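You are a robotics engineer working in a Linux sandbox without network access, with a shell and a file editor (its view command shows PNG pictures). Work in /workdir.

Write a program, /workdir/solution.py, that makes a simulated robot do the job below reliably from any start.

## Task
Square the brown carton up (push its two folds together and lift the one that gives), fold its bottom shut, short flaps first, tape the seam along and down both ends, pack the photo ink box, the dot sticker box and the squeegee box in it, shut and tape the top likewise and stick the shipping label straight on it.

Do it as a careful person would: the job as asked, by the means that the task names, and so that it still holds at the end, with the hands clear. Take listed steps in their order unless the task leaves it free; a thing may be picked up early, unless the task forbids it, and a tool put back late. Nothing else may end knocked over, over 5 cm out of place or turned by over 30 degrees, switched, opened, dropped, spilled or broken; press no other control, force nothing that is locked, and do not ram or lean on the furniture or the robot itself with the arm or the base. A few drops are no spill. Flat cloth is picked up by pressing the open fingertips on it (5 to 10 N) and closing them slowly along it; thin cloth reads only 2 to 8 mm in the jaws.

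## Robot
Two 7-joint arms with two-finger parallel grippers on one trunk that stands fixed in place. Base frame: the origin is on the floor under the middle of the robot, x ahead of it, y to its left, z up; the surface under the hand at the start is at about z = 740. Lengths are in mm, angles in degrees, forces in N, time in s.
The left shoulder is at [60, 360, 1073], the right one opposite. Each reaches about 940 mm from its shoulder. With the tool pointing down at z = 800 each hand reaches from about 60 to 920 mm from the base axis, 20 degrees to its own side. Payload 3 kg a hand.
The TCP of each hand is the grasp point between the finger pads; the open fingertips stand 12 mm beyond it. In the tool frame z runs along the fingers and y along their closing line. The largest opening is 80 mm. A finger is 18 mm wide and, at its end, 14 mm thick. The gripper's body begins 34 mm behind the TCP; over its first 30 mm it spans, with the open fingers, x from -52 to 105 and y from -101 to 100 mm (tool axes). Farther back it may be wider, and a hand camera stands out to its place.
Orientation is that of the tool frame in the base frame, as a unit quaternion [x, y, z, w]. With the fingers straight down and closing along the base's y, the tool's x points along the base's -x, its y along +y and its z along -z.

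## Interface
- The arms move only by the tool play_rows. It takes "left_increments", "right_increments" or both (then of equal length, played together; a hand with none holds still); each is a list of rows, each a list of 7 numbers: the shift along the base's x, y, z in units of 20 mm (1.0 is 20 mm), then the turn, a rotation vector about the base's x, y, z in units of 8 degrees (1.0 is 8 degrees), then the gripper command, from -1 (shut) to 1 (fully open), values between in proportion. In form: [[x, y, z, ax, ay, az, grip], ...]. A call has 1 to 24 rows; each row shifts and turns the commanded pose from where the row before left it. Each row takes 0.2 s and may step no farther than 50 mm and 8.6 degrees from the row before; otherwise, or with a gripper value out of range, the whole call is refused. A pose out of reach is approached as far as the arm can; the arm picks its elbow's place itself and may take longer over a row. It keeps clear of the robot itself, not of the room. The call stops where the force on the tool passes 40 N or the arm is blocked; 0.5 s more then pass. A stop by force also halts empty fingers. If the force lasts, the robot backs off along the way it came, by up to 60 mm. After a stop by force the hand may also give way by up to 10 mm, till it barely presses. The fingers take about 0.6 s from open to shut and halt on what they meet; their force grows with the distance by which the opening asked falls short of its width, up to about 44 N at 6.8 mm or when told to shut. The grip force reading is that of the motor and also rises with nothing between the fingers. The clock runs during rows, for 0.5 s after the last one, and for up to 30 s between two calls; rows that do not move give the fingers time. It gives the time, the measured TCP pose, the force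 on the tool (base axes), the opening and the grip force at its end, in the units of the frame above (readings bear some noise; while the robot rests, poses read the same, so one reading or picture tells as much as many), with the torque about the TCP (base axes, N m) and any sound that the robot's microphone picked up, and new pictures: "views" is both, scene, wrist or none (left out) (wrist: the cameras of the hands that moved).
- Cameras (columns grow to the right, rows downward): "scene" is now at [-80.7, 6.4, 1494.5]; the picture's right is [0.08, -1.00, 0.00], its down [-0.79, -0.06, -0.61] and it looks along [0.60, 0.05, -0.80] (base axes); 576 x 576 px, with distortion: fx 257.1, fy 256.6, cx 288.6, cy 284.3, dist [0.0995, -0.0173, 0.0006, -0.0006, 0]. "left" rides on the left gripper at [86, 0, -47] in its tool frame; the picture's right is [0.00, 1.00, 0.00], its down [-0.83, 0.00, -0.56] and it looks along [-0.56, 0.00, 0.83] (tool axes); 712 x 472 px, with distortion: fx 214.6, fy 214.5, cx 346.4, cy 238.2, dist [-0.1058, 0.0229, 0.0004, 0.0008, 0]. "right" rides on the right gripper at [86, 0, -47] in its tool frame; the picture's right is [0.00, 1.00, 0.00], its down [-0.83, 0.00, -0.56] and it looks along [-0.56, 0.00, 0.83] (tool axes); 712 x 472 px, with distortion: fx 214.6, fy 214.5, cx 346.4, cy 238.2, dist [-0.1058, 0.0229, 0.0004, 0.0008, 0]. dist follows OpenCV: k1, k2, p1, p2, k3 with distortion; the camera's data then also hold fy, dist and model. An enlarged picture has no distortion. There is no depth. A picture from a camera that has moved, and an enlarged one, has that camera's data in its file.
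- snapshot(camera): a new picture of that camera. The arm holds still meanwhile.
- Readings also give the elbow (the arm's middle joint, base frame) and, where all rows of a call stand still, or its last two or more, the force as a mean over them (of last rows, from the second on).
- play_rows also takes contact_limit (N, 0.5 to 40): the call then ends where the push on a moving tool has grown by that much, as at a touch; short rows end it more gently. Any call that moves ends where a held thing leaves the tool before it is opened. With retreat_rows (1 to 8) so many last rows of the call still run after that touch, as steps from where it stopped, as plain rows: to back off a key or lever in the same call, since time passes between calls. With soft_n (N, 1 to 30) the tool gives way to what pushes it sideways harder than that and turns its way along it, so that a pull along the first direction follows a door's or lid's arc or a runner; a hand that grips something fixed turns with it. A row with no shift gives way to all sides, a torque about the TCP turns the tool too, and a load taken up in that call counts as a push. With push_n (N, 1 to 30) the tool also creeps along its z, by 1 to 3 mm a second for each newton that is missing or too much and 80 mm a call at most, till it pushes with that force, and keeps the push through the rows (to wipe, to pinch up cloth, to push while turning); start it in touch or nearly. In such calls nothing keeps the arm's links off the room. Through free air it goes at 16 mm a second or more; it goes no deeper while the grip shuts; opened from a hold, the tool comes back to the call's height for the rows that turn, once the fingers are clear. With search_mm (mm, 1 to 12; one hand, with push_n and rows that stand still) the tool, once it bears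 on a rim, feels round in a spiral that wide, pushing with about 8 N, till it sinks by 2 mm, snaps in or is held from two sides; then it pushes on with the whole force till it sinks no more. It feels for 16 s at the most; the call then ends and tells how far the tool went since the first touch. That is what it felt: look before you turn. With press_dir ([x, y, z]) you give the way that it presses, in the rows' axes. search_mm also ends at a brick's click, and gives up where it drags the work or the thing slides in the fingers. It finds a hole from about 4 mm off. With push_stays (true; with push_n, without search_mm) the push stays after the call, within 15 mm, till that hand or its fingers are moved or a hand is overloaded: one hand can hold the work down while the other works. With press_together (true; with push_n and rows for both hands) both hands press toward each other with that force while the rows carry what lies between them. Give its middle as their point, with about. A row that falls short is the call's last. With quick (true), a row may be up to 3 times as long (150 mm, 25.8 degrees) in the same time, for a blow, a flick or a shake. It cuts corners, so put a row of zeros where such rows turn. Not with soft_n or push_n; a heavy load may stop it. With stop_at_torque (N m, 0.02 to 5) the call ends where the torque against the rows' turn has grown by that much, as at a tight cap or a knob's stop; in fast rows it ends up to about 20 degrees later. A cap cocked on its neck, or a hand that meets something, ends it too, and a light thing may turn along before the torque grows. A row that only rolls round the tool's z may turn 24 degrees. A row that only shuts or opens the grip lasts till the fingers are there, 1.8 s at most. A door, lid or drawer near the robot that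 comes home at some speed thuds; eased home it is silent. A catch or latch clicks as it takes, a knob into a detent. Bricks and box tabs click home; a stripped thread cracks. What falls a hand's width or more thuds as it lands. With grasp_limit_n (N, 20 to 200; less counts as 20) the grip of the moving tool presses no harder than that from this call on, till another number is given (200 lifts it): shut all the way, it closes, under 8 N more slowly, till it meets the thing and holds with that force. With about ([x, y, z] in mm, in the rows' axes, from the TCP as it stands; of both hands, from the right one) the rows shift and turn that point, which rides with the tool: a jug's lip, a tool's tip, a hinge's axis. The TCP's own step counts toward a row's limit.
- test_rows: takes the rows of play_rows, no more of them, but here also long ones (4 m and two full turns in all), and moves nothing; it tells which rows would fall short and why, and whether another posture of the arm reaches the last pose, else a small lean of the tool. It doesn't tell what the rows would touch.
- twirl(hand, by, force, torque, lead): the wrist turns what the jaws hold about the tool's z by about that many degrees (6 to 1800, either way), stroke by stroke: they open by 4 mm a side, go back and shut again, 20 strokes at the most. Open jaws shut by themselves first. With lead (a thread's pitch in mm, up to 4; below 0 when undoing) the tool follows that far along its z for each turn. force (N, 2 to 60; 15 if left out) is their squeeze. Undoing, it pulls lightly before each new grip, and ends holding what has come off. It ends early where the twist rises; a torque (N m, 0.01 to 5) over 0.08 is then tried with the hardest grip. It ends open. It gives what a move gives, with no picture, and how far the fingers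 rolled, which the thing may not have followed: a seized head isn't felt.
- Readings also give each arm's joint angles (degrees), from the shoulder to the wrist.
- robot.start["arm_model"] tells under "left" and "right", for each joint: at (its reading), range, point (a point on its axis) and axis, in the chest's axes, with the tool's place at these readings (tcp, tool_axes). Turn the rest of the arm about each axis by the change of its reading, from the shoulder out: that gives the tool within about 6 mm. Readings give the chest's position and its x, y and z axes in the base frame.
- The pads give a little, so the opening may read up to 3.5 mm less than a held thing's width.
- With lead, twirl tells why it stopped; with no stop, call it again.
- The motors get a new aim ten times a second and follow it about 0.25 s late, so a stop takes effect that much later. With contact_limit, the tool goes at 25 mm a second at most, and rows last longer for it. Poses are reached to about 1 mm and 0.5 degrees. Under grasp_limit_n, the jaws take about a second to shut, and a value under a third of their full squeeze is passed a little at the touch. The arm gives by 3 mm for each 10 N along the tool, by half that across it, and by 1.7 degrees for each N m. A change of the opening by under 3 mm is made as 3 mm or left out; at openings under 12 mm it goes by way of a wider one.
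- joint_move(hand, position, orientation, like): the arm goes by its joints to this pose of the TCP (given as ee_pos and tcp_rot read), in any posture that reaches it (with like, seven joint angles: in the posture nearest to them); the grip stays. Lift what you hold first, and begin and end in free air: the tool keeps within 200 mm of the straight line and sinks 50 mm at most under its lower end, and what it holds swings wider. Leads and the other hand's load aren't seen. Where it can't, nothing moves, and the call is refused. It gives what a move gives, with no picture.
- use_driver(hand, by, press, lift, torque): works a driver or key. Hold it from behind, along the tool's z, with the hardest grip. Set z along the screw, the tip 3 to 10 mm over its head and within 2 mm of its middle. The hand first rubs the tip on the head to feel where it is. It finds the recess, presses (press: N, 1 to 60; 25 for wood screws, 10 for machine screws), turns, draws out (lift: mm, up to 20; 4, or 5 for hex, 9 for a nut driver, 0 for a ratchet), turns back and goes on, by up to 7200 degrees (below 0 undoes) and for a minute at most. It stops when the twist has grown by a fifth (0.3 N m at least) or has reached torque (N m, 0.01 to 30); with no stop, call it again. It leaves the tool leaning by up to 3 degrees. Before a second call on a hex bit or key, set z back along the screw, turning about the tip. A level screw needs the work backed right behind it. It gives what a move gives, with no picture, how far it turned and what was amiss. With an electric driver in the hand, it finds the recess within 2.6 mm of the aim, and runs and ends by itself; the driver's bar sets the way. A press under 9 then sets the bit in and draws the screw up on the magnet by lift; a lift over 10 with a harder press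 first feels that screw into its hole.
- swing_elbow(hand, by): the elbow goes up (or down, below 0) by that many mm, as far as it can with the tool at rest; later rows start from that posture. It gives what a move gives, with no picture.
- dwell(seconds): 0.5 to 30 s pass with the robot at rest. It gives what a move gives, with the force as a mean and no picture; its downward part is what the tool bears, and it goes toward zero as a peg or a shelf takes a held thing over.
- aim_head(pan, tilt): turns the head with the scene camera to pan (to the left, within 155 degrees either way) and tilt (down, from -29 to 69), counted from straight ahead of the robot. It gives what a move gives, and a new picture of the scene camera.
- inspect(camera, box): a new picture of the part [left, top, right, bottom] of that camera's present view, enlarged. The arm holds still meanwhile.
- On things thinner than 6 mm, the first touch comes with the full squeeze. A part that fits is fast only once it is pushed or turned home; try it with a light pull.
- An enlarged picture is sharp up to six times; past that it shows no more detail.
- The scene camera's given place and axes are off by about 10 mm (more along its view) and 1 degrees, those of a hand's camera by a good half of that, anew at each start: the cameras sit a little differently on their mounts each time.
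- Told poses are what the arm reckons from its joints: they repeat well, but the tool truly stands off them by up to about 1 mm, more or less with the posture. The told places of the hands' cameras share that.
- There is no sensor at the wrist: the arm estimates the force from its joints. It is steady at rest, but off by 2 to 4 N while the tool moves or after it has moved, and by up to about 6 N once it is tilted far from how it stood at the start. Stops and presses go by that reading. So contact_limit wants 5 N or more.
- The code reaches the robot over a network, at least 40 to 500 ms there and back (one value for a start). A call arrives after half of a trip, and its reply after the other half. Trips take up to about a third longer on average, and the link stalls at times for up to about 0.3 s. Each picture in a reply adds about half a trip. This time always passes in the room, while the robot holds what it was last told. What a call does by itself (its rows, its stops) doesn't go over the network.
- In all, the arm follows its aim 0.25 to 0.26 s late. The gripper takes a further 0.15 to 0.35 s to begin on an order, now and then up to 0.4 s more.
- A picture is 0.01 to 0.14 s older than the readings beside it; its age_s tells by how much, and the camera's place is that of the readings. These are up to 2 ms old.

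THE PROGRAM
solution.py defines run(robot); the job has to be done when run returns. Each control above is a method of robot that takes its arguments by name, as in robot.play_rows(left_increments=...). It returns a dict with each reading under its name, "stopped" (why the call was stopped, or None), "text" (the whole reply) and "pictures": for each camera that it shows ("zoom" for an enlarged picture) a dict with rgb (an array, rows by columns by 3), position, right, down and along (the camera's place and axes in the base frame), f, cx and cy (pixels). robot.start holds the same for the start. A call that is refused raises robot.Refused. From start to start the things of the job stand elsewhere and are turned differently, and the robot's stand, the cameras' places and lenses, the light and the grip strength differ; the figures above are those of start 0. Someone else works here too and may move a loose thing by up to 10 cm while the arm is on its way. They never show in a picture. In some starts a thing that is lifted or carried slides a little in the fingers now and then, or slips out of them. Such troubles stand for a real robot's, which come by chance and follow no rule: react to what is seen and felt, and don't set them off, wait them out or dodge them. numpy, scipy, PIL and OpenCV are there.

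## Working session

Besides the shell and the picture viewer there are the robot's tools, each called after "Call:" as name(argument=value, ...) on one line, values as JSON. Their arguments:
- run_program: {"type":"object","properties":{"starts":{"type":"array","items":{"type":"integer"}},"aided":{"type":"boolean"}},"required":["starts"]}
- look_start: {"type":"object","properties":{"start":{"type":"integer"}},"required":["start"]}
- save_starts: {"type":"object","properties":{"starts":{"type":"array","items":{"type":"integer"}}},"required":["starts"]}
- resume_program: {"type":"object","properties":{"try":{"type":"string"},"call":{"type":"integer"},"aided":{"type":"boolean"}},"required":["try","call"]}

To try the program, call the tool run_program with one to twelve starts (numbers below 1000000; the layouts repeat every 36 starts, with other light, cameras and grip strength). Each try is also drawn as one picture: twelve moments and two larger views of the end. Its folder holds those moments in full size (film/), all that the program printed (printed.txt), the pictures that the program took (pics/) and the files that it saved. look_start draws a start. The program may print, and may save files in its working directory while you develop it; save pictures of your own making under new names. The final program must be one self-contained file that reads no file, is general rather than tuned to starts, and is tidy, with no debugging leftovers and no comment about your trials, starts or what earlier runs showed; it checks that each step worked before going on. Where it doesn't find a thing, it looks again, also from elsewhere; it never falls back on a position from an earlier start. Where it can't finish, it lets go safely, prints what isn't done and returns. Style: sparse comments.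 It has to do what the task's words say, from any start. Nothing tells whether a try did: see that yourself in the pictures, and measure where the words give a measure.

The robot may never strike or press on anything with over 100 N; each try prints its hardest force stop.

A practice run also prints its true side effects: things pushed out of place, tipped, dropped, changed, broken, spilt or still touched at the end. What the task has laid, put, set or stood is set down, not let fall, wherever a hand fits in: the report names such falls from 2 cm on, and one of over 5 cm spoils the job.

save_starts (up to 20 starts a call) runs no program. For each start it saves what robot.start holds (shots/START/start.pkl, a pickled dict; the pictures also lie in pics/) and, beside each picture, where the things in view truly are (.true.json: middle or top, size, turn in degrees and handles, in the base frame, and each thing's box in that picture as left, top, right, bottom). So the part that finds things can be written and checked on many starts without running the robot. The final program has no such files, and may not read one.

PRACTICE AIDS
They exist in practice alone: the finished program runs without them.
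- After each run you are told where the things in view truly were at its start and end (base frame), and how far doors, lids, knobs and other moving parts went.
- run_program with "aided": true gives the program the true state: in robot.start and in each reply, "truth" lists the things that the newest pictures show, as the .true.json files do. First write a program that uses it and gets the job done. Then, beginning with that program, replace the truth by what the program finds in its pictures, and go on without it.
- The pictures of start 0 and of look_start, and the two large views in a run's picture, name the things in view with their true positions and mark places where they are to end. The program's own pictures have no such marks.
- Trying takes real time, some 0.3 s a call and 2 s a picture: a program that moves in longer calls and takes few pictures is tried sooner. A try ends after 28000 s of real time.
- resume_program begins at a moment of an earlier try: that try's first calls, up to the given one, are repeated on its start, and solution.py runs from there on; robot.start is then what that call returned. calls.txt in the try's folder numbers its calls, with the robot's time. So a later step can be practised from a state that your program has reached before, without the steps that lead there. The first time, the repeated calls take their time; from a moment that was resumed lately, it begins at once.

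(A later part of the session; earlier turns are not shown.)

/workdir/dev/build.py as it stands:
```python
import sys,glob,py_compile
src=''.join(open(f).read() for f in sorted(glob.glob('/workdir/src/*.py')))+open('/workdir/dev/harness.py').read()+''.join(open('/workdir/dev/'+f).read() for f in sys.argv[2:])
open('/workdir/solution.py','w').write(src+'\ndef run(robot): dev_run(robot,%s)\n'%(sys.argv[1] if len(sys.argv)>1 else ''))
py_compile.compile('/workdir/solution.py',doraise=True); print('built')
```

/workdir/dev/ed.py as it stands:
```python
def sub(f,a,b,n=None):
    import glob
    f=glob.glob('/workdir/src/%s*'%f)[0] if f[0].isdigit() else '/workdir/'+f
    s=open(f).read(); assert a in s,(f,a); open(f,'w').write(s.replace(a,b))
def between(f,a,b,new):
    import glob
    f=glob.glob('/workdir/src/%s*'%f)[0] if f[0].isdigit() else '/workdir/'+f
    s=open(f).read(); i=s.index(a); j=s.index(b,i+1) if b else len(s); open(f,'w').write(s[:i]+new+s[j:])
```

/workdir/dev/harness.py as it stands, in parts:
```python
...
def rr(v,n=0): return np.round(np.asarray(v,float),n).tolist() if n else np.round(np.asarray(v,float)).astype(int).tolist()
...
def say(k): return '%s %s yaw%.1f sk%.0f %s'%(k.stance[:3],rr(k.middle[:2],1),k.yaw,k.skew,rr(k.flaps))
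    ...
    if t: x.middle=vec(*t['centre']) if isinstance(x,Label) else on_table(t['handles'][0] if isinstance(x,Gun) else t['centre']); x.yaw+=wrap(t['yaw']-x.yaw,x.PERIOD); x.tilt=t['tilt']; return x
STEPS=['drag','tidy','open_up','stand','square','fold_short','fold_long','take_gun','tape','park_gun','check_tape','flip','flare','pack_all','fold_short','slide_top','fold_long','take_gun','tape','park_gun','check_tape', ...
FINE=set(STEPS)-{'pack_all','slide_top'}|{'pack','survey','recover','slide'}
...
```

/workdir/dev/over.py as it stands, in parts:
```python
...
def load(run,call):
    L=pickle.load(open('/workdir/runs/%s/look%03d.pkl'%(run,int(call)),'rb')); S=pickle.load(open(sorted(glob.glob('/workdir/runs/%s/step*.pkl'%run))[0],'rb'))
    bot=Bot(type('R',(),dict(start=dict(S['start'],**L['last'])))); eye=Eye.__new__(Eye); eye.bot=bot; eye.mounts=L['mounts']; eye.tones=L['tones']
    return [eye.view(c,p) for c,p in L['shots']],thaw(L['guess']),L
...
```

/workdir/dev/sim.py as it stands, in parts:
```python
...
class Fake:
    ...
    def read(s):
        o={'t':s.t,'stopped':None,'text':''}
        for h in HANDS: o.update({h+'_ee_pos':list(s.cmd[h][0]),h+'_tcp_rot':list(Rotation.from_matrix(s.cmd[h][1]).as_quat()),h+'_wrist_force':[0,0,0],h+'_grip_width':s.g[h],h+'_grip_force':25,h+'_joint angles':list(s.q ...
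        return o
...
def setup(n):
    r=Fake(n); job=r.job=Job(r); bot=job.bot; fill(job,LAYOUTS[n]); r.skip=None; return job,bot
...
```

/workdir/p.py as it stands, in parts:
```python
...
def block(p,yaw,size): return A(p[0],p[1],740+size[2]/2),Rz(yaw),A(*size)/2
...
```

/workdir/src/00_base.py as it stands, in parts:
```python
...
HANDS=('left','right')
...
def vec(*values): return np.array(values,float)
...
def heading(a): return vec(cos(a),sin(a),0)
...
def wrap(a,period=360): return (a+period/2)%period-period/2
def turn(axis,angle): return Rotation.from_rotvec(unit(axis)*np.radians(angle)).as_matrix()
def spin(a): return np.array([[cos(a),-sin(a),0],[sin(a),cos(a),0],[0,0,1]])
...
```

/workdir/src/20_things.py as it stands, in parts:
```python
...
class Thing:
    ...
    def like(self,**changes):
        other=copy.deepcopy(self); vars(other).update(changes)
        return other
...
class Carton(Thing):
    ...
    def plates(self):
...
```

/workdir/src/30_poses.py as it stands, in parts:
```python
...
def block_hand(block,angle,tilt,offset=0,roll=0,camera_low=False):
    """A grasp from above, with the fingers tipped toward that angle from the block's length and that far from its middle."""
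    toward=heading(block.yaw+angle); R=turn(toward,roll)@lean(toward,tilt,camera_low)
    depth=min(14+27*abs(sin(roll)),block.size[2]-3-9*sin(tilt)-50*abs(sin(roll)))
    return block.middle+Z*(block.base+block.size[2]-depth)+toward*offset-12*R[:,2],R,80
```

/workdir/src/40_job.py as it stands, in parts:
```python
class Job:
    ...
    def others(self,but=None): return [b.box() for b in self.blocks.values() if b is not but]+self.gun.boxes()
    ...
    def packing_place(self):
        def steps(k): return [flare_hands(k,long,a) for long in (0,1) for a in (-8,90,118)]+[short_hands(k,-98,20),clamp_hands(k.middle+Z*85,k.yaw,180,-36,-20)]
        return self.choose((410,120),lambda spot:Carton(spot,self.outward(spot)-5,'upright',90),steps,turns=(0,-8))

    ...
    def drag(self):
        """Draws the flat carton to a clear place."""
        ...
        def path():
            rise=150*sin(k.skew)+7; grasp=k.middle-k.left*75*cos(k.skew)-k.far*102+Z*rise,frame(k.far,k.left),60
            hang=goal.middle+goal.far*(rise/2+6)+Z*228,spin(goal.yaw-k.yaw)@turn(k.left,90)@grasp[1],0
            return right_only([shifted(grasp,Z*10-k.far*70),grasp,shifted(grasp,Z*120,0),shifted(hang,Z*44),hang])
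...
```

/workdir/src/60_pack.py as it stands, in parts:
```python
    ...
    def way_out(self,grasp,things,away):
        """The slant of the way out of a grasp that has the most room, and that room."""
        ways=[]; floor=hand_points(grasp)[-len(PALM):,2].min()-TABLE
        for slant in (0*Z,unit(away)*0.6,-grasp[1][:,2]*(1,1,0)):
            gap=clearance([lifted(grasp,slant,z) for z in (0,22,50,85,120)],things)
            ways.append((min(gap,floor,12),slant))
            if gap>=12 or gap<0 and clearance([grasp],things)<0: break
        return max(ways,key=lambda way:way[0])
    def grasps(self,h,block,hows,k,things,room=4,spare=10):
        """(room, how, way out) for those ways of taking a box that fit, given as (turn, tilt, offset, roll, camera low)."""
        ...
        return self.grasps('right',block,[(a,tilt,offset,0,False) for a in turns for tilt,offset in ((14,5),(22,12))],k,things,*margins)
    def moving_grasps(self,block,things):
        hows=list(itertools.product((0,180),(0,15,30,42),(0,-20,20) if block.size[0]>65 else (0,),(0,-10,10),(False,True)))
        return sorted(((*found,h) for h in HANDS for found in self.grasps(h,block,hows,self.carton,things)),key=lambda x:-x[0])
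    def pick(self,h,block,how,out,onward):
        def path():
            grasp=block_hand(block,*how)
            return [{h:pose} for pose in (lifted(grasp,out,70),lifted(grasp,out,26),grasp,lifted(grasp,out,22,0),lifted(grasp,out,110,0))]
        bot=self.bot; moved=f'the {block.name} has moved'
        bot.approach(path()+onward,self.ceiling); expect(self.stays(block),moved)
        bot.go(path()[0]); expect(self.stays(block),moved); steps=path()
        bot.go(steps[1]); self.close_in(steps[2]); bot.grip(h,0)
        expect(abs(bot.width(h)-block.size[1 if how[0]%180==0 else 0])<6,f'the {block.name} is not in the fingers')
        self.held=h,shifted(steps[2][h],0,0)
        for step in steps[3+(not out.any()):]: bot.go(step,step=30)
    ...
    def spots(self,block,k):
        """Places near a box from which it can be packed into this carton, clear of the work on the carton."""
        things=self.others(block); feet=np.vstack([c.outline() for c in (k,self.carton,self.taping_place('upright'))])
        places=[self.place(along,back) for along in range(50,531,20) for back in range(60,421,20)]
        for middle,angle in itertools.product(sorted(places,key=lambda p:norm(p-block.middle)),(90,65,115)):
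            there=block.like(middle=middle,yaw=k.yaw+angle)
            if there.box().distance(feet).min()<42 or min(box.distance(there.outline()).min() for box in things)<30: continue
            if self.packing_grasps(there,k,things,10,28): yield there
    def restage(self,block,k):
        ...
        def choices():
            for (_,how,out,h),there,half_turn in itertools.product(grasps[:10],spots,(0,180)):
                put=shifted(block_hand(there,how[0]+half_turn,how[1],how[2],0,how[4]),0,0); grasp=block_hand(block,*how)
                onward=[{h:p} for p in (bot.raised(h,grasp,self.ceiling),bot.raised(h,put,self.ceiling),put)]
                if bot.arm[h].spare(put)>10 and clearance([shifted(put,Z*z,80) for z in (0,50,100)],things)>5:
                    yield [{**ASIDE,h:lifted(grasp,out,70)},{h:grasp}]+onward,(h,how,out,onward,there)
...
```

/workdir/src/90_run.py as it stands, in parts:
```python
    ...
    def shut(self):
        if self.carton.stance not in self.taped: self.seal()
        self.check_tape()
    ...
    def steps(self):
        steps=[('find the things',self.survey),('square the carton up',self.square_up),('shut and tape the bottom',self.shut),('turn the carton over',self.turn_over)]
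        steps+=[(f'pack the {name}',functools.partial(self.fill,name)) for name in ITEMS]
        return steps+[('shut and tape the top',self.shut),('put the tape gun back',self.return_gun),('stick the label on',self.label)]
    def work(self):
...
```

```bash
cd /workdir; cat src/35_sight.py
```

```text
# Against the table: log(red/green) and log(blue/green) at two ends of a line, the distance from it, and a range of log brightness.
COLOURS=dict(table=((0,0.005),(0.005,-0.02),0.06,(-1.6,0.5)),card=((0.25,-0.2),(0.35,-0.3),0.07,(-2.3,0.7)),
             tape=((0.44,-0.45),(0.6,-0.9),0.09,(-2.3,0.5)),orange=((0.55,-0.33),(0.76,-0.85),0.09,(-2,0.5)),
             red=((0.75,-0.02),(1.2,-0.1),0.22,(-2,0.5)),teal=((-0.13,0.08),(-0.9,0.12),0.08,(-2,0.7)),
             purple=((0.24,0.3),(0.55,0.8),0.12,(-2,0.5)),white=((0.1,0.08),(0.16,0.03),0.07,(0.1,2)),
             dark=((0.04,0.17),(0.11,0.08),0.07,(-3,-0.7)))
MOUNT_SPREAD=dict(scene=vec(10,10,15,1,1,1),left=vec(6,6,8,0.6,0.6,0.6),right=vec(6,6,8,0.6,0.6,0.6))

def tones(rgb):
    logs=np.log(cv2.GaussianBlur(rgb.astype(np.float32),(0,0),0.7)+4)
    return np.dstack([logs[...,0]-logs[...,1],logs[...,2]-logs[...,1],logs.mean(2)])

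def table_tone(picture):
    """The tone of the green table top, the least red of the large surfaces, which gives a camera's colour cast."""
    rgb=cv2.blur(picture['rgb'],(5,5)); x=tones(rgb)[::3,::3][rgb[::3,::3].max(2)<235]; x=x[(x[:,0]>-0.4)&(x[:,1]<0.1)&(x[:,2]>4.1)]
    tone=np.median(x[np.argsort(x[:,0])[:len(x)//30]],0)
    for _ in range(5): tone=np.median(x[norm(x[:,:2]-tone[:2])<0.04],0)
    return tone

class View:
    """An undistorted picture. The mount is the camera's shift and turn from its told place; bulk is balls that hide things."""
    def __init__(self,camera,picture,mount,tone,bulk):
        self.camera,self.mount=camera,mount; self.f,self.centre=picture['f'],vec(picture['cx'],picture['cy'])
        self.position,self.axes=vec(*picture['position']),np.column_stack([picture[k] for k in ('right','down','along')])
        self.rgb=picture['rgb'].astype(np.float32); self.size=np.array(self.rgb.shape[1::-1]); self.maps={}
        if 'dist' in picture:
            lens=[np.array([[self.f,0,picture['cx']],[0,fy,picture['cy']],[0,0,1]]) for fy in (picture['fy'],self.f)]
            self.rgb=cv2.undistort(self.rgb,lens[0],np.array(picture['dist']),None,lens[1])
        self.tones=tones(self.rgb)-tone; light=self.tones[::3,::3,2][norm(self.tones[::3,::3,:2])<0.04]
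        if len(light)>1000: self.tones[...,2]-=np.percentile(light,60)
        self.tones[(self.rgb.max(2)>250)&(self.rgb.min(2)>200),:2]=COLOURS['white'][0]
        self.open=np.ones(self.size[::-1],np.float32)
        for pixel,depth,radius in zip(*self.project(bulk[:,:3]),bulk[:,3]):
            if depth>radius+8: cv2.circle(self.open,pixel.astype(int).tolist(),int(self.f*radius/depth)+1,0,-1)
    def project(self,points,mount=None):
        mount=self.mount if mount is None else mount
        local=(points-self.position)@(self.axes@Rotation.from_rotvec(mount[3:],degrees=True).as_matrix())-mount[:3]
        return self.centre+self.f*local[...,:2]/np.maximum(local[...,2:],1),local[...,2]
    def ground(self,pixels):
        """The points of the table's plane that these pixels show."""
        axes=self.axes@Rotation.from_rotvec(self.mount[3:],degrees=True).as_matrix(); origin=self.position+axes@self.mount[:3]
        rays=np.c_[(pixels-self.centre)/self.f,np.ones(len(pixels))]@axes.T
        return origin+rays*(TABLE-origin[2])/np.minimum(rays[:,2:],-0.01)
    def colour(self,name):
        if name not in self.maps:
            a,b,radius,(low,high)=COLOURS[name]; x=self.tones[...,:2]-np.float32(a); line=np.float32(b)-np.float32(a); light=self.tones[...,2]
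            x-=np.clip(x@line/(line@line),0,1)[...,None]*line
            self.maps[name]=np.clip(1.5-np.hypot(x[...,0],x[...,1])/radius,0,1)*(light>low)*(light<high)*self.open
        return self.maps[name]
    def at(self,image,pixels):
        return cv2.remap(image,pixels.reshape(len(pixels),-1,2).astype(np.float32),None,cv2.INTER_LINEAR)
    def hulls(self,parts):
        """For each part before the camera: its colour, and the numbers (-1 where it is cut off) and pixels of the corners on its outline."""
        first=0
        for colour,corners in parts:
            depths=self.project(corners)[1]-20; front,behind=np.flatnonzero(depths>0),np.flatnonzero(depths<=0)
            if len(front):
                cuts=[corners[i]+(corners[j]-corners[i])*depths[i]/(depths[i]-depths[j]) for i in front for j in behind]
                pixels=self.project(np.vstack([corners[front]]+cuts))[0]; hull=cv2.convexHull(pixels.astype(np.float32),returnPoints=False)[:,0]
                if len(hull)>2: yield colour,np.r_[first+front,np.full(len(cuts),-1)][hull],pixels[hull]
            first+=len(corners)
    def cover(self,hulls):
        mask=np.zeros(self.size[::-1],np.uint8)
        for _,_,pixels in hulls: cv2.fillConvexPoly(mask,np.round(pixels*8).astype(np.int32),1,shift=3)
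        return mask
    def edges(self,parts,reach):
        """Seeks the edges of the parts within reach of their outline.

        Each row holds two corners, the share between them, the outward normal, the edge's offset in mm,
        how clear it is, mm to the pixel, and whether the picture belies the outline there."""
        hulls=list(self.hulls(parts)); corners=np.vstack([c for _,c in parts]); found=[np.zeros((0,9))]
        for colour in sorted({hull[0] for hull in hulls}):
            rows,walls=[],[]
            for _,numbers,pixels in (hull for hull in hulls if hull[0]==colour):
                sides=np.roll(pixels,-1,0)-pixels; normals=sides[:,::-1]*(1,-1)/norm(sides)[:,None]; walls.append((normals,(normals*pixels).sum(1)))
                for i,j,side,normal in zip(numbers,np.roll(numbers,-1),sides,normals):
                    n=int(min(norm(side),norm(corners[i]-corners[j]))/5+0.5)*(min(i,j)>=0); rows+=[(i,j,(k+0.5)/n,*normal) for k in range(n)]
            if not rows: continue
            rows=np.array(rows); pixels,depths=self.project(between(corners,rows)); scale=depths/self.f
            across=pixels[:,None]+rows[:,None,3:]*(np.maximum(3,2.5/scale)[:,None]*(-1,1,0.07))[...,None]
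            covered=np.any([(across@normals.T<levels).all(2) for normals,levels in walls],0)
            keep=(covered==(True,False,False)).all(1)&(self.at(self.open,across)>0.99).all(1)
            if not keep.any(): continue
            rows,pixels,scale,across=rows[keep],pixels[keep],scale[keep],across[keep]
            span=np.clip(reach/scale,2,45); offsets=np.arange(-int(span.max())-4,int(span.max())+5)
            line=pixels[:,None]+rows[:,None,3:]*offsets[:,None]; own=self.at(self.colour(colour),line); beyond=self.at(self.colour('table'),line)
            if colour in PAINT.values(): own=np.maximum(own,0.6*self.at(self.colour('white'),line))
            if colour in ('white','red'): beyond=self.at(self.open,line)-own
            rgb=self.at(self.rgb,line); slope=norm(rgb[:,2:]-rgb[:,:-2])[:,2:-2]; offsets=offsets[3:-3]
            clear=(own[:,:-6]+own[:,1:-5])*(beyond[:,5:-1]+beyond[:,6:])/4
            merit=(clear*np.sqrt(slope)*np.maximum(0,1-(offsets/(span[:,None]+1))**2)**0.5)[:,1:-1]; best=merit.argmax(1)+1; n=np.arange(len(rows))
            a,b,c=(slope[n,best+k] for k in (-1,0,1)); offset=offsets[best]+np.clip((c-a)/(2*np.maximum(2*b-a-c,0.1*b+1e-6)),-1,1)
            belied=(self.at(self.colour('table'),np.stack([across[:,0],2*across[:,0]-pixels],1))>0.6).all(1)
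            found.append(np.column_stack([rows,offset*scale,clear[n,best]*(clear[n,best]>0.25)*(merit.max(1)>0),scale,belied]))
        return np.vstack(found)

def between(corners,rows):
    a,b=(corners[...,rows[:,k].astype(int),:] for k in (0,1))
    return a+(b-a)*rows[:,2:3]

class Match:
    """How many outline points agree with the pictures, how many are belied, and how unsure the place and turn stay."""
    def __init__(self,thing,points,agree,belied,unsure):
        self.thing,self.agree,self.belied,self.unsure=thing,agree,belied,unsure
        self.value=agree-2*belied; self.wrong=belied>6+0.15*agree
        self.sure=not self.wrong and agree>=max(20,points/5) and unsure[:3].max()<1.5

def fit(things,views,reaches,mounts=()):
    """Shifts the things, and these mounts, till outlines lie on edges."""
    spreads=[thing.SPREAD for thing in things]+[MOUNT_SPREAD[camera] for camera in mounts]
    ends=np.cumsum([len(s) for s in spreads]); slots=[slice(end-len(s),end) for end,s in zip(ends,spreads)]; spread=np.concatenate(spreads)
    total=np.r_[np.zeros(ends[len(things)-1]),np.ravel([mounts[camera] for camera in mounts])]/spread
    for reach in reaches:
        slopes,edges=[],[]
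        for thing,slot in zip(things,slots):
            parts=thing.parts(); shapes=[parts]
            for by in np.diag(thing.SPREAD)/100: other=thing.like(); other.vary(by); shapes.append(other.parts())
            shapes=np.array([np.vstack([c for _,c in shape]) for shape in shapes])
            for view in views:
                rows=view.edges(parts,reach); points=between(shapes,rows); pixels=view.project(points)[0]; J=np.zeros((len(rows),len(spread),2))
                J[:,slot]=(pixels[1:]-pixels[0]).transpose(1,0,2)
                for camera,place in zip(mounts,slots[len(things):]):
                    if camera==view.camera: J[:,place]=np.stack([view.project(points[0],view.mount+by)[0]-pixels[0] for by in np.diag(spread[place])/100],1)
                slopes.append(100*(J*rows[:,None,3:5]).sum(2)*rows[:,7:8]); edges.append(rows)
        J=np.vstack(slopes); offset,clear,scale,belied=np.vstack(edges)[:,5:].T; noise=np.hypot(0.8,0.8*scale); change=0*total
        for width in (reach,reach/2,reach/4,reach/4):
            weight=clear/noise**2/(1+((offset-J@change)/np.maximum(width,noise))**2)**2
            hessian=J.T@(J*weight[:,None])+np.eye(len(spread)); change=np.linalg.solve(hessian,J.T@(weight*offset)-total)
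        total+=change
        for thing,slot in zip(things,slots): thing.vary((change*spread)[slot])
        for camera,slot in zip(mounts,slots[len(things):]): mounts[camera]+=(change*spread)[slot]
    agree=(clear>0)&(abs(offset-J@change)<1.5*noise)
    return Match(things[0],len(agree),agree.sum(),(belied*~agree).sum(),np.sqrt(np.diag(np.linalg.inv(hessian)))*spread)

def scan(thing,views,places,yaws):
    """Copies of the thing at those places and turns that cover most of its colours and least of the table, best first."""
    parts=thing.like(middle=thing.middle*Z,yaw=0).parts(); random=np.random.default_rng(0)
    core=shell((-15,-15,0),(15,15,1),20)+Z*(parts[0][1][:,2].mean()-TABLE)
    signs=sum(view.at(view.colour(colour),view.project(places[:,None]+core)[0]).sum(1) for view in views for colour in {c for c,_ in parts})
    places=places[np.argsort(-signs)[:min(max((signs>0).sum(),1),700)]]; scores=np.zeros((len(yaws),len(places)))
    for colour in {colour for colour,_ in parts}:
        group=[corners for c,corners in parts if c==colour]; points=[]
        for corners in group:
            n=36//len(group)+2; points.append(0.1*corners.mean(0)+0.9*between(corners,np.c_[random.integers(len(corners),size=(n,2)),random.random(n)]))
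        for view in views:
            merit=view.colour(colour)-view.colour('table')
            for score,yaw in zip(scores,yaws): score+=view.at(merit,view.project(places[:,None]*(1,1,0)+np.vstack(points)@spin(yaw).T)[0]).mean(1)
    found=[]
    for i in np.argsort(-scores,None)[:300]:
        other=thing.like(middle=places[i%len(places)],yaw=yaws[i//len(places)])
        if len(found)<4 and not any(norm(other.middle-x.middle)<20 and abs(wrap(other.yaw-x.yaw,thing.PERIOD))<25 for x in found): found.append(other)
    return found

def flap_angles(carton,views):
    """The angles at which the flaps cover most card and least else; those known so far, where nothing clearly speaks against them."""
    found=carton.flaps.copy()
    for i in range(2*(found[2:].max()>45),4):
        n=1+i*len(carton.plates())//4; angles=np.r_[found[i],-70:91:10]; scores=np.zeros(len(angles))
        shapes=[carton.like(flaps=np.where(np.arange(4)==i,angle,found)).parts() for angle in angles]
        for view in views:
            merit=(view.colour('card')+0.3*view.colour('tape')-view.colour('table')-0.3*view.open)*(1-view.cover(view.hulls(shapes[0][:n]+shapes[0][n+1:])))
            scores+=[(view.project(shape[n][1].mean(0))[1]/view.f)**2*merit[view.cover(view.hulls(shape[n:n+1]))>0].sum() for shape in shapes]
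        found[i]=angles[(scores-5*abs(angles-angles[0])-500*(angles!=angles[0])).argmax()]
    return found

def refine(thing,views,reach):
    match=fit([thing.like()],views,(reach,reach/2,reach/4,3))
    if isinstance(thing,Carton) and thing.stance!='lying' and match.agree>20:
        flaps=flap_angles(match.thing,views)
        if any(flaps!=match.thing.flaps):
            other=fit([match.thing.like(flaps=flaps)],views,(8,4,3))
            if other.value>match.value+15: return other
    return match

def search(thing,views,places,yaws): return max((refine(other,views,16) for other in scan(thing,views,places,yaws)),key=lambda match:match.value)

def locate(thing,views):
    """The best match at the thing's last place or, if that is in doubt, round it."""
    match=refine(thing,views,12)
    if match.sure: return match
    places=thing.middle+np.array([(x,y,0) for x in range(-120,121,10) for y in range(-120,121,10)])
    other=search(thing,views,places,thing.yaw+np.arange(-36,37,9))
    return other if other.sure and other.value>match.value else match

def table_corner(view):
    """The table's nearest corner and the direction of the edge that runs from it to the right."""
    green=cv2.morphologyEx((view.colour('table')>0.5).astype(np.uint8),cv2.MORPH_OPEN,np.ones((3,3)))
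    _,patches,sizes,_=cv2.connectedComponentsWithStats(green); green*=sizes[patches,cv2.CC_STAT_AREA]>green.sum()/50
    points=view.ground(np.argwhere(green)[:,::-1]); expect(len(points)>500,'the table is not in view')
    points=points[norm(points-points[norm(points).argmin()])<620]
    yaw=wrap(cv2.minAreaRect(points[:,:2].astype(np.float32))[2]+45,90)-45
    return on_table(spin(yaw)@(np.percentile(points@spin(yaw),0.3,0)-(0,10,0))),yaw

def shares(views,points,normal,test):
    """For each view that sees most of these points of a surface, the share of them whose tone passes the test."""
    for view in views:
        pixels,depths=view.project(points); seen=(view.at(view.open,pixels)[:,0]>0.99)&(depths>50)
        if seen.mean()>0.6 and unit(view.position-points.mean(0))@normal>0.25: yield test(view.at(view.tones,pixels)[seen,0]).mean()

def area_within(view,colour,corners):
    """Square mm of a colour that show within an outline."""
    return (view.colour(colour)*view.cover(view.hulls([(colour,corners)]))).sum()*(view.project(corners.mean(0))[1]/view.f)**2

class Eye:
    """Takes pictures, and knows each camera's colour cast and how it sits on its mount."""
    def __init__(self,bot):
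        self.bot=bot; self.mounts={camera:np.zeros(6) for camera in MOUNT_SPREAD}; self.tones={}
        self.head=self.view('scene',bot.last['pictures']['scene'])
    def view(self,camera,picture):
        bot=self.bot
        if camera not in self.tones: self.tones[camera]=table_tone(picture)
        arms=[np.c_[bot.balls(h)[:15],Arm.RADII[:15]] for h in HANDS]; hands=[np.pad(hand_points(bot.pose(h)),((0,0),(0,1)),constant_values=8) for h in HANDS]
        return View(camera,picture,self.mounts[camera],self.tones[camera],np.vstack(arms+hands))
    def snapshot(self,camera): return self.view(camera,self.bot.robot.snapshot(camera=camera)['pictures'][camera])
    def zoom(self,point,half):
        pixel,depth=self.head.project(point); half=np.clip(half*self.head.f/max(depth,1),30,200); pixel=np.clip(pixel,half,self.head.size-half)
        return self.view('scene',self.bot.robot.inspect(camera='scene',box=np.r_[pixel-half,pixel+half].astype(int).tolist())['pictures']['zoom'])
    def views(self,thing,margin=110):
        corners=np.vstack([c for _,c in thing.parts()]); low,high=corners.min(0),corners.max(0)
        return [self.zoom((low+high)/2,norm(high-low)/2+margin)]+[self.snapshot(h) for h in HANDS]
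    def calibrate(self,cartons,views):
        """Fits the mounts on the flat carton, from the best of these guesses at its place."""
        results=[]
        for carton in cartons:
            for mount in self.mounts.values(): mount[:]=0
            results.append((fit([carton],views,(40,30,20,10,5),self.mounts),copy.deepcopy(self.mounts)))
        match,mounts=max(results,key=lambda result:result[0].value)
        for camera,mount in mounts.items(): self.mounts[camera][:]=mount
        return match
```

```bash
cd /workdir; cat dev/sim.py; cat dev/layouts.json | python3 -c "
import json,sys
L=json.load(sys.stdin)
for i,l in enumerate(L if isinstance(L,list) else L.values()): print(i,{k:[round(x) for x in v] for k,v in l.items() if k in ('corner','squeegee','feeder')})" | head -40
```

```text
import glob,sys,os
exec(compile(''.join(open(f).read() for f in sorted(glob.glob('/workdir/src/*.py')))+open('/workdir/dev/harness.py').read(),'all','exec'))
np.set_printoptions(precision=1,suppress=True,linewidth=200)
class Fake:
    class Refused(Exception): pass
    def __init__(s,n):
        s.start=pickle.load(open('/workdir/shots/%d/start.pkl'%n,'rb')); s.arm={h:Arm(s.start['arm_model'][h],np.array(s.start['chest position']),SIDE[h]) for h in HANDS}
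        s.q={h:np.array(s.start[h+'_joint angles'])[None] for h in HANDS}; s.g={h:80 for h in HANDS}; s.t=0
        s.cmd={h:[x[0] for x in s.arm[h].forward(s.q[h])[:2]] for h in HANDS}; s.start=dict(s.start,**s.read()); s.job=None; s.reset()
    def reset(s): s.mg=99; s.gap=99; s.err=0; s.near=(99,''); s.jm=0; s.scores=[]
    def read(s):
        o={'t':s.t,'stopped':None,'text':''}
        for h in HANDS: o.update({h+'_ee_pos':list(s.cmd[h][0]),h+'_tcp_rot':list(Rotation.from_matrix(s.cmd[h][1]).as_quat()),h+'_wrist_force':[0,0,0],h+'_grip_width':s.g[h],h+'_grip_force':25,h+'_joint angles':list(s.q[h][0])})
        return o
    def play_rows(s,**kw):
        rows={h:np.array(kw[h+'_increments']) for h in HANDS if h+'_increments' in kw}; n=len(next(iter(rows.values())))
        for i in range(n):
            for h in rows:
                r=rows[h][i]; assert norm(r[:3])<=2.5 and norm(r[3:6])<=8.6/8,'step %s'%r
                p,R=s.cmd[h]; s.cmd[h]=p+r[:3]*20,Rotation.from_rotvec(np.radians(r[3:6]*8)).as_matrix()@R; s.g[h]=(r[6]+1)*40
                s.q[h],e,st=s.arm[h].solve(s.cmd[h],s.q[h],3); s.err=max(s.err,e[0]); s.mg=min(s.mg,s.arm[h].comfort(s.q[h],st)[0])
                if (i%2 or i==n-1) and s.cmd[h][0][2]<960:
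                    P=hand_points((*s.cmd[h],s.g[h])); s.near=min(s.near,(P[-len(PALM):,2].min()-TABLE,h[0]+'table'))
                    for b in s.job.blocks.values():
                        if b.name!=s.skip and norm(b.middle-s.cmd[h][0])<260: s.near=min(s.near,(b.box().distance(P).min(),h[0]+b.name[:3]))
                    if s.skip!='gun' and h=='right': s.near=min(s.near,(min(b.distance(P).min() for b in s.job.gun.boxes()),'gun'))
            s.t+=0.2
            if i%2 or i==n-1: s.gap=min(s.gap,apart(*[s.arm[h].balls(s.arm[h].forward(s.q[h])) for h in HANDS])*1.5+10)
        s.t+=0.8; return s.read()
    def joint_move(s,hand,position,orientation,like):
        s.q[hand]=np.array(like)[None]; s.cmd[hand]=vec(*position),Rotation.from_quat(orientation).as_matrix(); s.t+=4; s.jm+=1; return s.read()
Eye=lambda bot:None
Job.stays=Job.look=Job.shows_inside=lambda *a:True
Job.look_at_grip=lambda s:None
class Blind:
    def __getattr__(s,k): return lambda *a,**kw:[]
Eye=lambda bot:Blind()
def locate(thing,views): return Match(thing,100,100,0,np.zeros(3))
def fake(n,steps=None,verbose=True):
    r=Fake(n); job=r.job=Job(r); bot=job.bot; fill(job,LAYOUTS[n%36]); out=[]
    enter=bot.enter
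    def loud(plan):
        r.scores.append('%.0f'%plan.score+('' if plan.score>=2.5 else '(%.0f,%.0f)'%tuple(w.score for w in plan.ways.values()))); plan.score=max(plan.score,0); enter(plan)
    bot.enter=loud; pick=job.pick; restage=job.restage; rake=job.rake
    def picking(h,block,*a): r.skip=block.name; pick(h,block,*a)
    def restaging(block,k): r.scores.append('(re:'+block.name[:3]); restage(block,k)
    def raking(block): r.scores.append('(rake'); r.skip=block.name; rake(block)
    job.pick=picking; job.restage=restaging; job.rake=raking; job.taped=type('S',(set,),dict(remove=lambda s,x:None))()
    globals()['expect']=lambda c,why:c or 'fingers' in why or r.scores.append('(FAIL '+why)
    for name in steps or STEPS:
        r.reset(); r.skip='gun' if 'gun' in name or name=='tape' else None; t0=time.time()
        try: getattr(job,name)()
        except Exception as e: out.append('%s ABORT %r'%(name,e)); verbose and traceback.print_exc(); break
        bad=r.mg<4 or r.gap<10 or r.err>5 or r.near[0]<(-2 if name=='open_up' else 3) or any('(' in x and x!='2(' and not(name=='flare' and x[:2]=='2(') for x in r.scores)
        line='%s[%s m%.0f g%.0f e%.0f %s%.0f j%d]'%(name,' '.join(r.scores),r.mg,r.gap,r.err,r.near[1],r.near[0],r.jm)
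        if verbose: print('%s t%.0f cpu%.1f'%(line,r.t,time.time()-t0),rr(r.q['left'][0]),rr(r.q['right'][0]))
        if bad: out.append(line)
        if name in ('drag','stand','square','flip','slide') and os.environ.get('AT'): d=job.carton.middle-job.corner; out.append('%s%d,%d,%d'%(name[:2],d@job.along,d@job.back,job.carton.yaw))
    return out,job
def setup(n):
    r=Fake(n); job=r.job=Job(r); bot=job.bot; fill(job,LAYOUTS[n]); r.skip=None; return job,bot
def revive(run,n):
    S=pickle.load(open('/workdir/runs/%s/step%03d.pkl'%(run,n),'rb')); job,bot=setup(0); r=bot.robot; L=S['last']
    job.__dict__.update(thaw(S['job'])); furnish(job); bot.arm['right'].load=S['load']
    for h in HANDS: r.q[h]=np.array(L[h+'_joint angles'])[None]; r.cmd[h]=[x[0] for x in r.arm[h].forward(r.q[h])[:2]]; r.g[h]=L[h+'_grip_width']
    bot.last=r.read(); bot.aim={h:bot.pose(h)[:2]+S['aim'][h][2:] for h in HANDS}; return job,bot
def limits(bot,h,poses,q=None):
    arm=bot.arm[h]
    if q is None:
        Q=arm.postures(poses[0],bot.joints(h)); _,sc,tr=arm.follow(poses,Q); q=Q[np.minimum(sc,bot.free(tr)).argmax()]
    q=q[None]; w={}
    for i,p in enumerate(poses):
        q,e,st=arm.solve(p,q,2); el=st[2][0,3]; m=np.minimum(q-arm.low,arm.high-q)[0]
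        for k,v in [('q%d'%(j+1),m[j]) for j in range(7)]+[('elz',(el[2]-930)/5),('pole',(norm(el[:2]-(-110,0))-160)/3),('room',bot.free(arm.balls(st)[:,None])[0]),('err',99 if e[0]<5 else -50)]:
            w[k]=min(w.get(k,(999,)),(v,i))
    return ' '.join('%s:%.0f@%d%%'%(k,v,100*i/len(poses)) for k,(v,i) in sorted(w.items(),key=lambda x:x[1])[:3] if v<25)
NAMES='l3 l3 l3 l4 l4 l4 l5 l5 l5b l5b l6 l6 l7 l7 l7 h h h h cam blk'.split()
def pair(a,b):
    d=(norm(a[:,:,None]-b[:,None])-Arm.RADII[:,None]-Arm.RADII)[:,:-4,:-4]; i,j,k=np.unravel_index(d.argmin(),d.shape)
    return '%.0f@%d%%:%s-%s'%(d.min(),100*i/len(a),NAMES[j],NAMES[k])
if __name__=='__main__' and 'LIB' not in globals():
    if len(sys.argv)==2: fake(int(sys.argv[1]))
    else:
        from multiprocessing import Pool
        ns=list(range(36)) if sys.argv[1]=='all' else [int(a) for a in sys.argv[1].split(',')]
        def one(n): return fake(n,STEPS[:int(sys.argv[2])+1],False)[0]
        for n,o in zip(ns,Pool(2).map(one,ns,1)): print(n,rr(LAYOUTS[n]['corner'][:2]),*o)
0 {'corner': [205, -23, 740], 'squeegee': [645, 74, -53], 'feeder': [566, 170, -45]}
1 {'corner': [205, -165, 740], 'squeegee': [716, -85, 94], 'feeder': [566, 29, -45]}
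2 {'corner': [205, -165, 740], 'squeegee': [703, -93, -72], 'feeder': [565, 12, -26]}
3 {'corner': [240, 83, 740], 'squeegee': [850, 36, -173], 'feeder': [604, 304, -30]}
4 {'corner': [240, -59, 740], 'squeegee': [764, 16, 126], 'feeder': [602, 135, -45]}
5 {'corner': [205, -94, 740], 'squeegee': [743, -20, -47], 'feeder': [583, 136, -36]}
6 {'corner': [311, 12, 740], 'squeegee': [866, 18, -105], 'feeder': [671, 217, -60]}
7 {'corner': [205, -23, 740], 'squeegee': [760, 4, -94], 'feeder': [561, 158, -43]}
8 {'corner': [205, -94, 740], 'squeegee': [706, -51, 166], 'feeder': [551, 81, -38]}
9 {'corner': [346, -23, 740], 'squeegee': [781, 81, 50], 'feeder': [663, 137, -41]}
10 {'corner': [240, 12, 740], 'squeegee': [697, 97, -144], 'feeder': [642, 243, -39]}
11 {'corner': [240, -129, 740], 'squeegee': [833, -196, 113], 'feeder': [566, 28, -54]}
12 {'corner': [276, -94, 740], 'squeegee': [777, -19, -43], 'feeder': [631, 74, -53]}
13 {'corner': [205, -94, 740], 'squeegee': [673, -3, -132], 'feeder': [570, 115, -32]}
14 {'corner': [276, -23, 740], 'squeegee': [880, -22, -61], 'feeder': [639, 212, -50]}
15 {'corner': [205, -23, 740], 'squeegee': [769, -6, 4], 'feeder': [603, 207, -45]}
16 {'corner': [205, -23, 740], 'squeegee': [743, -14, 22], 'feeder': [526, 136, -65]}
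17 {'corner': [205, -23, 740], 'squeegee': [764, -43, 0], 'feeder': [562, 156, -45]}
18 {'corner': [240, 12, 740], 'squeegee': [806, -17, -115], 'feeder': [627, 241, -40]}
19 {'corner': [240, 12, 740], 'squeegee': [751, 55, 123], 'feeder': [572, 164, -46]}
20 {'corner': [311, -129, 740], 'squeegee': [825, -72, -166], 'feeder': [637, 65, -39]}
21 {'corner': [276, -94, 740], 'squeegee': [762, 15, -37], 'feeder': [587, 69, -53]}
22 {'corner': [205, -94, 740], 'squeegee': [671, 3, -31], 'feeder': [534, 72, -49]}
23 {'corner': [276, -94, 740], 'squeegee': [851, -87, -89], 'feeder': [661, 70, -78]}
24 {'corner': [311, -59, 740], 'squeegee': [808, -34, 112], 'feeder': [732, 111, -43]}
25 {'corner': [276, -94, 740], 'squeegee': [783, -46, 122], 'feeder': [627, 120, -57]}
26 {'corner': [240, -129, 740], 'squeegee': [726, -73, -102], 'feeder': [619, 53, -15]}
27 {'corner': [240, -59, 740], 'squeegee': [744, 18, 84], 'feeder': [619, 164, -49]}
28 {'corner': [276, -94, 740], 'squeegee': [768, -9, 27], 'feeder': [646, 88, -28]}
29 {'corner': [240, -59, 740], 'squeegee': [713, 69, 84], 'feeder': [562, 117, -43]}
30 {'corner': [240, -129, 740], 'squeegee': [771, -83, 123], 'feeder': [602, 64, -45]}
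31 {'corner': [276, -94, 740], 'squeegee': [860, -94, 19], 'feeder': [642, 111, -52]}
32 {'corner': [240, -129, 740], 'squeegee': [811, -106, -145], 'feeder': [643, 49, -38]}
33 {'corner': [240, -129, 740], 'squeegee': [798, -127, -40], 'feeder': [602, 64, -45]}
34 {'corner': [276, -94, 740], 'squeegee': [816, -87, 84], 'feeder': [677, 70, -42]}
35 {'corner': [205, 47, 740], 'squeegee': [658, 134, -54], 'feeder': [563, 287, -45]}
```

```bash
cd /workdir; cat dev/ed.py; cat > /tmp/e.py <<'E'
import sys; sys.path.insert(0,'/workdir/dev')
from ed import *
E
grep -n "def sub" -A6 dev/ed.py | head -20
```

```text
def sub(f,a,b,n=None):
    import glob
    f=glob.glob('/workdir/src/%s*'%f)[0] if f[0].isdigit() else '/workdir/'+f
    s=open(f).read(); assert a in s,(f,a); open(f,'w').write(s.replace(a,b))
def between(f,a,b,new):
    import glob
    f=glob.glob('/workdir/src/%s*'%f)[0] if f[0].isdigit() else '/workdir/'+f
    s=open(f).read(); i=s.index(a); j=s.index(b,i+1) if b else len(s); open(f,'w').write(s[:i]+new+s[j:])
1:def sub(f,a,b,n=None):
2-    import glob
3-    f=glob.glob('/workdir/src/%s*'%f)[0] if f[0].isdigit() else '/workdir/'+f
4-    s=open(f).read(); assert a in s,(f,a); open(f,'w').write(s.replace(a,b))
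5-def between(f,a,b,new):
6-    import glob
7-    f=glob.glob('/workdir/src/%s*'%f)[0] if f[0].isdigit() else '/workdir/'+f
```

```bash
cd /workdir; export OMP_NUM_THREADS=1 OPENBLAS_NUM_THREADS=1; cat > /tmp/e.py <<'E'
import sys; sys.path.insert(0,'/workdir/dev')
from ed import *
sub('00',"def turn(axis,angle)","def squared(a): return a-wrap(a,90)\ndef turn(axis,angle)")
sub('30',"+toward*offset-12*R[:,2],R,80","+heading(block.yaw+squared(angle))*offset-12*R[:,2],R,80")
between('60',"    def moving_grasps","    def pick",'''    def moving_grasps(self,block,things):
        """Grasps with either hand; where no square one fits, askew ones at the nearer end, to which the box turns as the jaws shut."""
        end=11-block.size[0]/2; rolls=(0,-10,10)
        square=itertools.product((0,180),(0,15,30,42),(0,-20,20) if block.size[0]>65 else (0,),rolls,(False,True))
        askew=itertools.product([a+b for a in (0,180) for b in (0,-12,12,-22,22)],(30,42),(end,),rolls,(False,))
        for hows,spare in ((list(square),10),(list(askew),3)):
            found=[(*grasp,h) for h in HANDS for grasp in self.grasps(h,block,hows,self.carton,things,4,spare)]
            if found: break
        return sorted(found,key=lambda x:-x[0])
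''')
sub('60',"block.size[1 if how[0]%180==0 else 0]","block.size[1 if squared(how[0])%180==0 else 0]")
sub('60',"block_hand(there,how[0]+half_turn,","block_hand(there,squared(how[0])+half_turn,")
sub('90',"('put the tape gun back',self.return_gun),('stick the label on',self.label)]","('stick the label on',self.label),('put the tape gun back',self.return_gun)]")
sub('dev/harness.py',"'return_gun','label']","'label','return_gun']")
E
python3 /tmp/e.py; time python3 dev/sim.py 6,14,9 2
```

```text
6 [311, 12] tidy[(re:squ 20 10 m10 g88 e0 rlab26 j0]
14 [276, -23] tidy ABORT Trouble('the squeegee box is out of reach')
9 [346, -23] tidy ABORT Trouble('the squeegee box is out of reach')
real	0m14.294s
user	0m19.009s
sys	0m0.347s
```

```bash
cd /workdir; export OMP_NUM_THREADS=1 OPENBLAS_NUM_THREADS=1; cat > /tmp/t.py <<'E'
LIB=1; exec(open('/workdir/dev/sim.py').read())
for n in (14,9):
    job,bot=setup(n); job.drag(); b=job.blocks['squeegee box']; things=job.others(b)
    print(n,{k:(rr(v.middle[:2]),round(v.yaw)) for k,v in job.blocks.items()},say(job.carton))
    g=job.moving_grasps(b,things); print(len(g),[(round(x[0]),x[1],x[3]) for x in g[:5]])
    k=job.packing_place().like(flaps=vec(*[-62]*4)); print('spots',len(list(itertools.islice(job.spots(b,k),0,24))))
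    rows=[]
    for h in HANDS:
        for how in itertools.product([a+c for a in (0,180) for c in (0,-12,12,-22,22)],(0,15,30,42,50),(-34,-20,0,20),(0,-10,10),(False,True)):
            gr=block_hand(b,*how); sp=bot.arm[h].spare(gr)
            if sp>-15:
                gap=job.way_out(gr,things+job.carton.plates()+bot.room,b.middle-job.carton.middle)[0]; rows.append((round(min(sp,gap)),round(sp),round(gap),h,how))
    for r in sorted(rows,reverse=True)[:8]: print(r)
E
python3 /tmp/t.py
```

```text
14 {'photo ink box': ([462, -1], -90), 'dot sticker box': ([573, 70], -59), 'squeegee box': ([880, -22], -61), 'label feeder': ([639, 212], -50)} lyi [622.2, -185.9] yaw-57.0 sk2 [0, 0, 0, 0]
0 []
spots 24
(-12, -1, -12, 'left', (22, 42, 0, 10, True))
(-12, -1, -12, 'left', (22, 42, 0, 10, False))
(-14, 1, -14, 'left', (22, 30, -20, 10, True))
(-14, 1, -14, 'left', (22, 30, -20, 10, False))
(-14, -14, -10, 'left', (22, 50, 20, 10, False))
(-15, 1, -15, 'left', (22, 50, 0, 10, False))
(-15, -15, -9, 'left', (22, 30, 0, 10, True))
(-15, -15, -9, 'left', (22, 30, 0, 10, False))
9 {'photo ink box': ([499, -35], -75), 'dot sticker box': ([592, 29], 93), 'squeegee box': ([781, 81], 50), 'label feeder': ([663, 137], -41)} lyi [650.5, -143.5] yaw-57.0 sk2 [0, 0, 0, 0]
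0 []
spots 0
(12, 16, 12, 'left', (158, 0, -34, 0, False))
(12, 12, 12, 'left', (168, 15, -34, 10, False))
(7, 7, 12, 'left', (158, 15, -20, 10, False))
(4, 41, 4, 'left', (158, 0, -34, 10, False))
(3, 59, 3, 'right', (22, 50, -34, 10, False))
(2, 50, 2, 'right', (22, 42, -34, 10, False))
(2, 18, 2, 'left', (168, 15, -20, 10, False))
(2, 16, 2, 'left', (168, 0, -34, 0, False))
```

```bash
cd /workdir; python3 - <<'E'
from PIL import Image
ims=[Image.open('shots/%d/pics/000_scene.png'%n).crop((130,60,576,400)).resize((892,680),Image.LANCZOS) for n in (14,9)]
m=Image.new('RGB',(1784,680)); [m.paste(i,(892*k,0)) for k,i in enumerate(ims)]; m.save('pics/m.png')
E
python3 -c "
import json
t=json.load(open('/workdir/shots/14/pics/000_scene.true.json'))
for x in (t['things'] if isinstance(t,dict) else t): print(x['name'],x.get('centre'),x.get('size'),x.get('yaw'))" | grep -v carton
```

```text
photo ink box [462.0, -1.0, 761.0] [105.0, 42.0, 42.0] -90.0
dot sticker box [573.0, 70.0, 759.0] [58.0, 56.0, 38.0] -59.0
squeegee box [880.0, -22.0, 752.0] [90.0, 54.0, 24.0] -61.0
shipping label [619.0, 195.0, 815.0] [76.0, 114.0, 0.0] -50.0
label feeder [639.0, 212.0, 777.0] [120.0, 118.0, 75.0] -50.0
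red tape gun [945.0, -339.0, 769.0] [307.0, 125.0, 58.0] 50.0
```

View /workdir/pics/m.png

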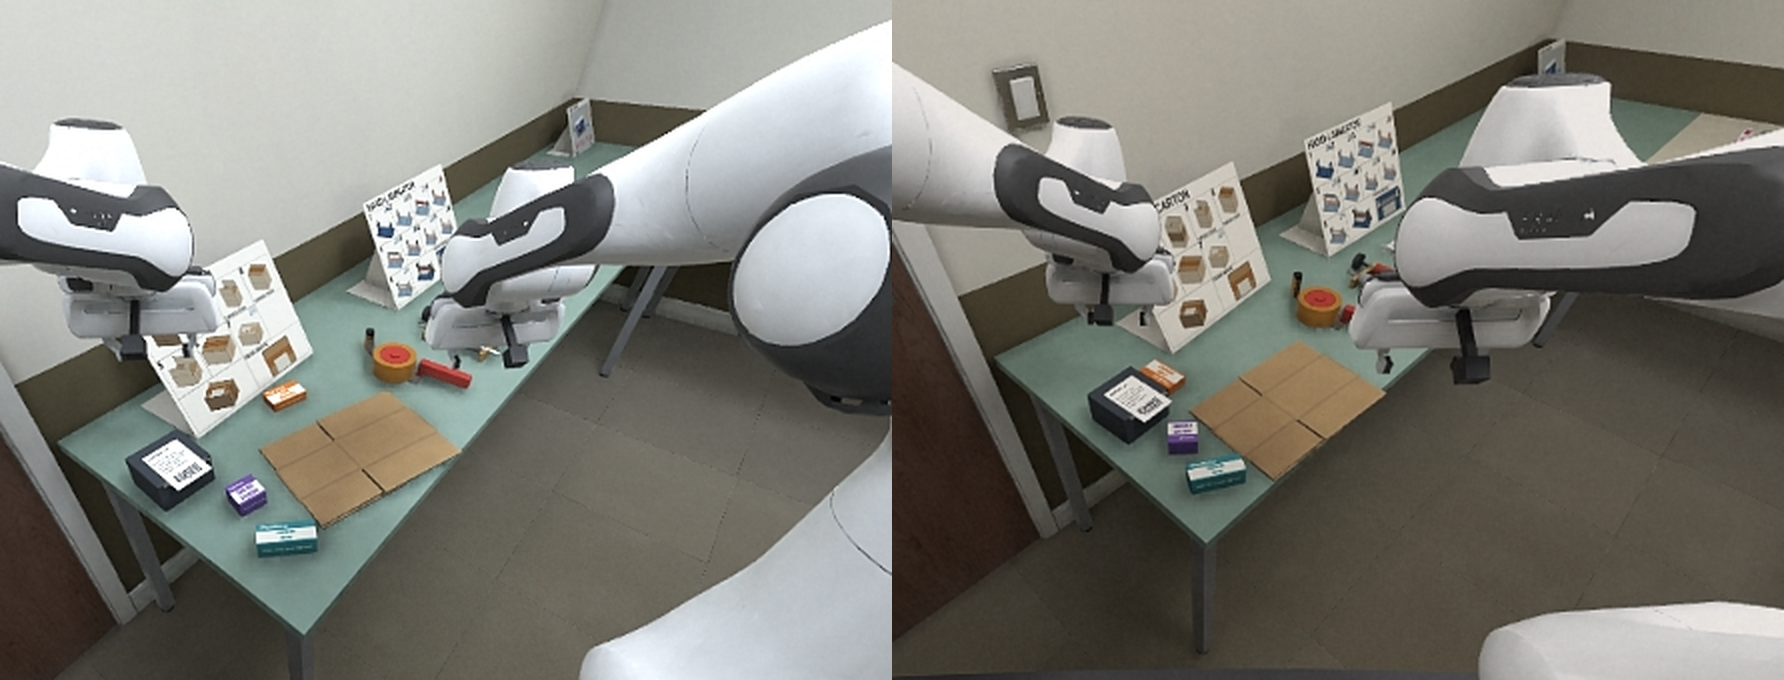

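```bash
cd /workdir; export OMP_NUM_THREADS=1 OPENBLAS_NUM_THREADS=1; sed -i 's/for b in (0,-12,12,-22,22)\],(30,42),/for b in (0,-12,12,-22,22)],(0,15,30,42),/' src/60_pack.py; python3 dev/sim.py 6,3 99; python3 dev/build.py
```

```text
6 [311, 12] tidy[(re:squ 20 10 m10 g88 e0 rlab26 j0]
3 [240, 83] tidy[(re:squ 20 20 (re:pho 20 20 m25 g85 e0 ltable18 j0]
built
```

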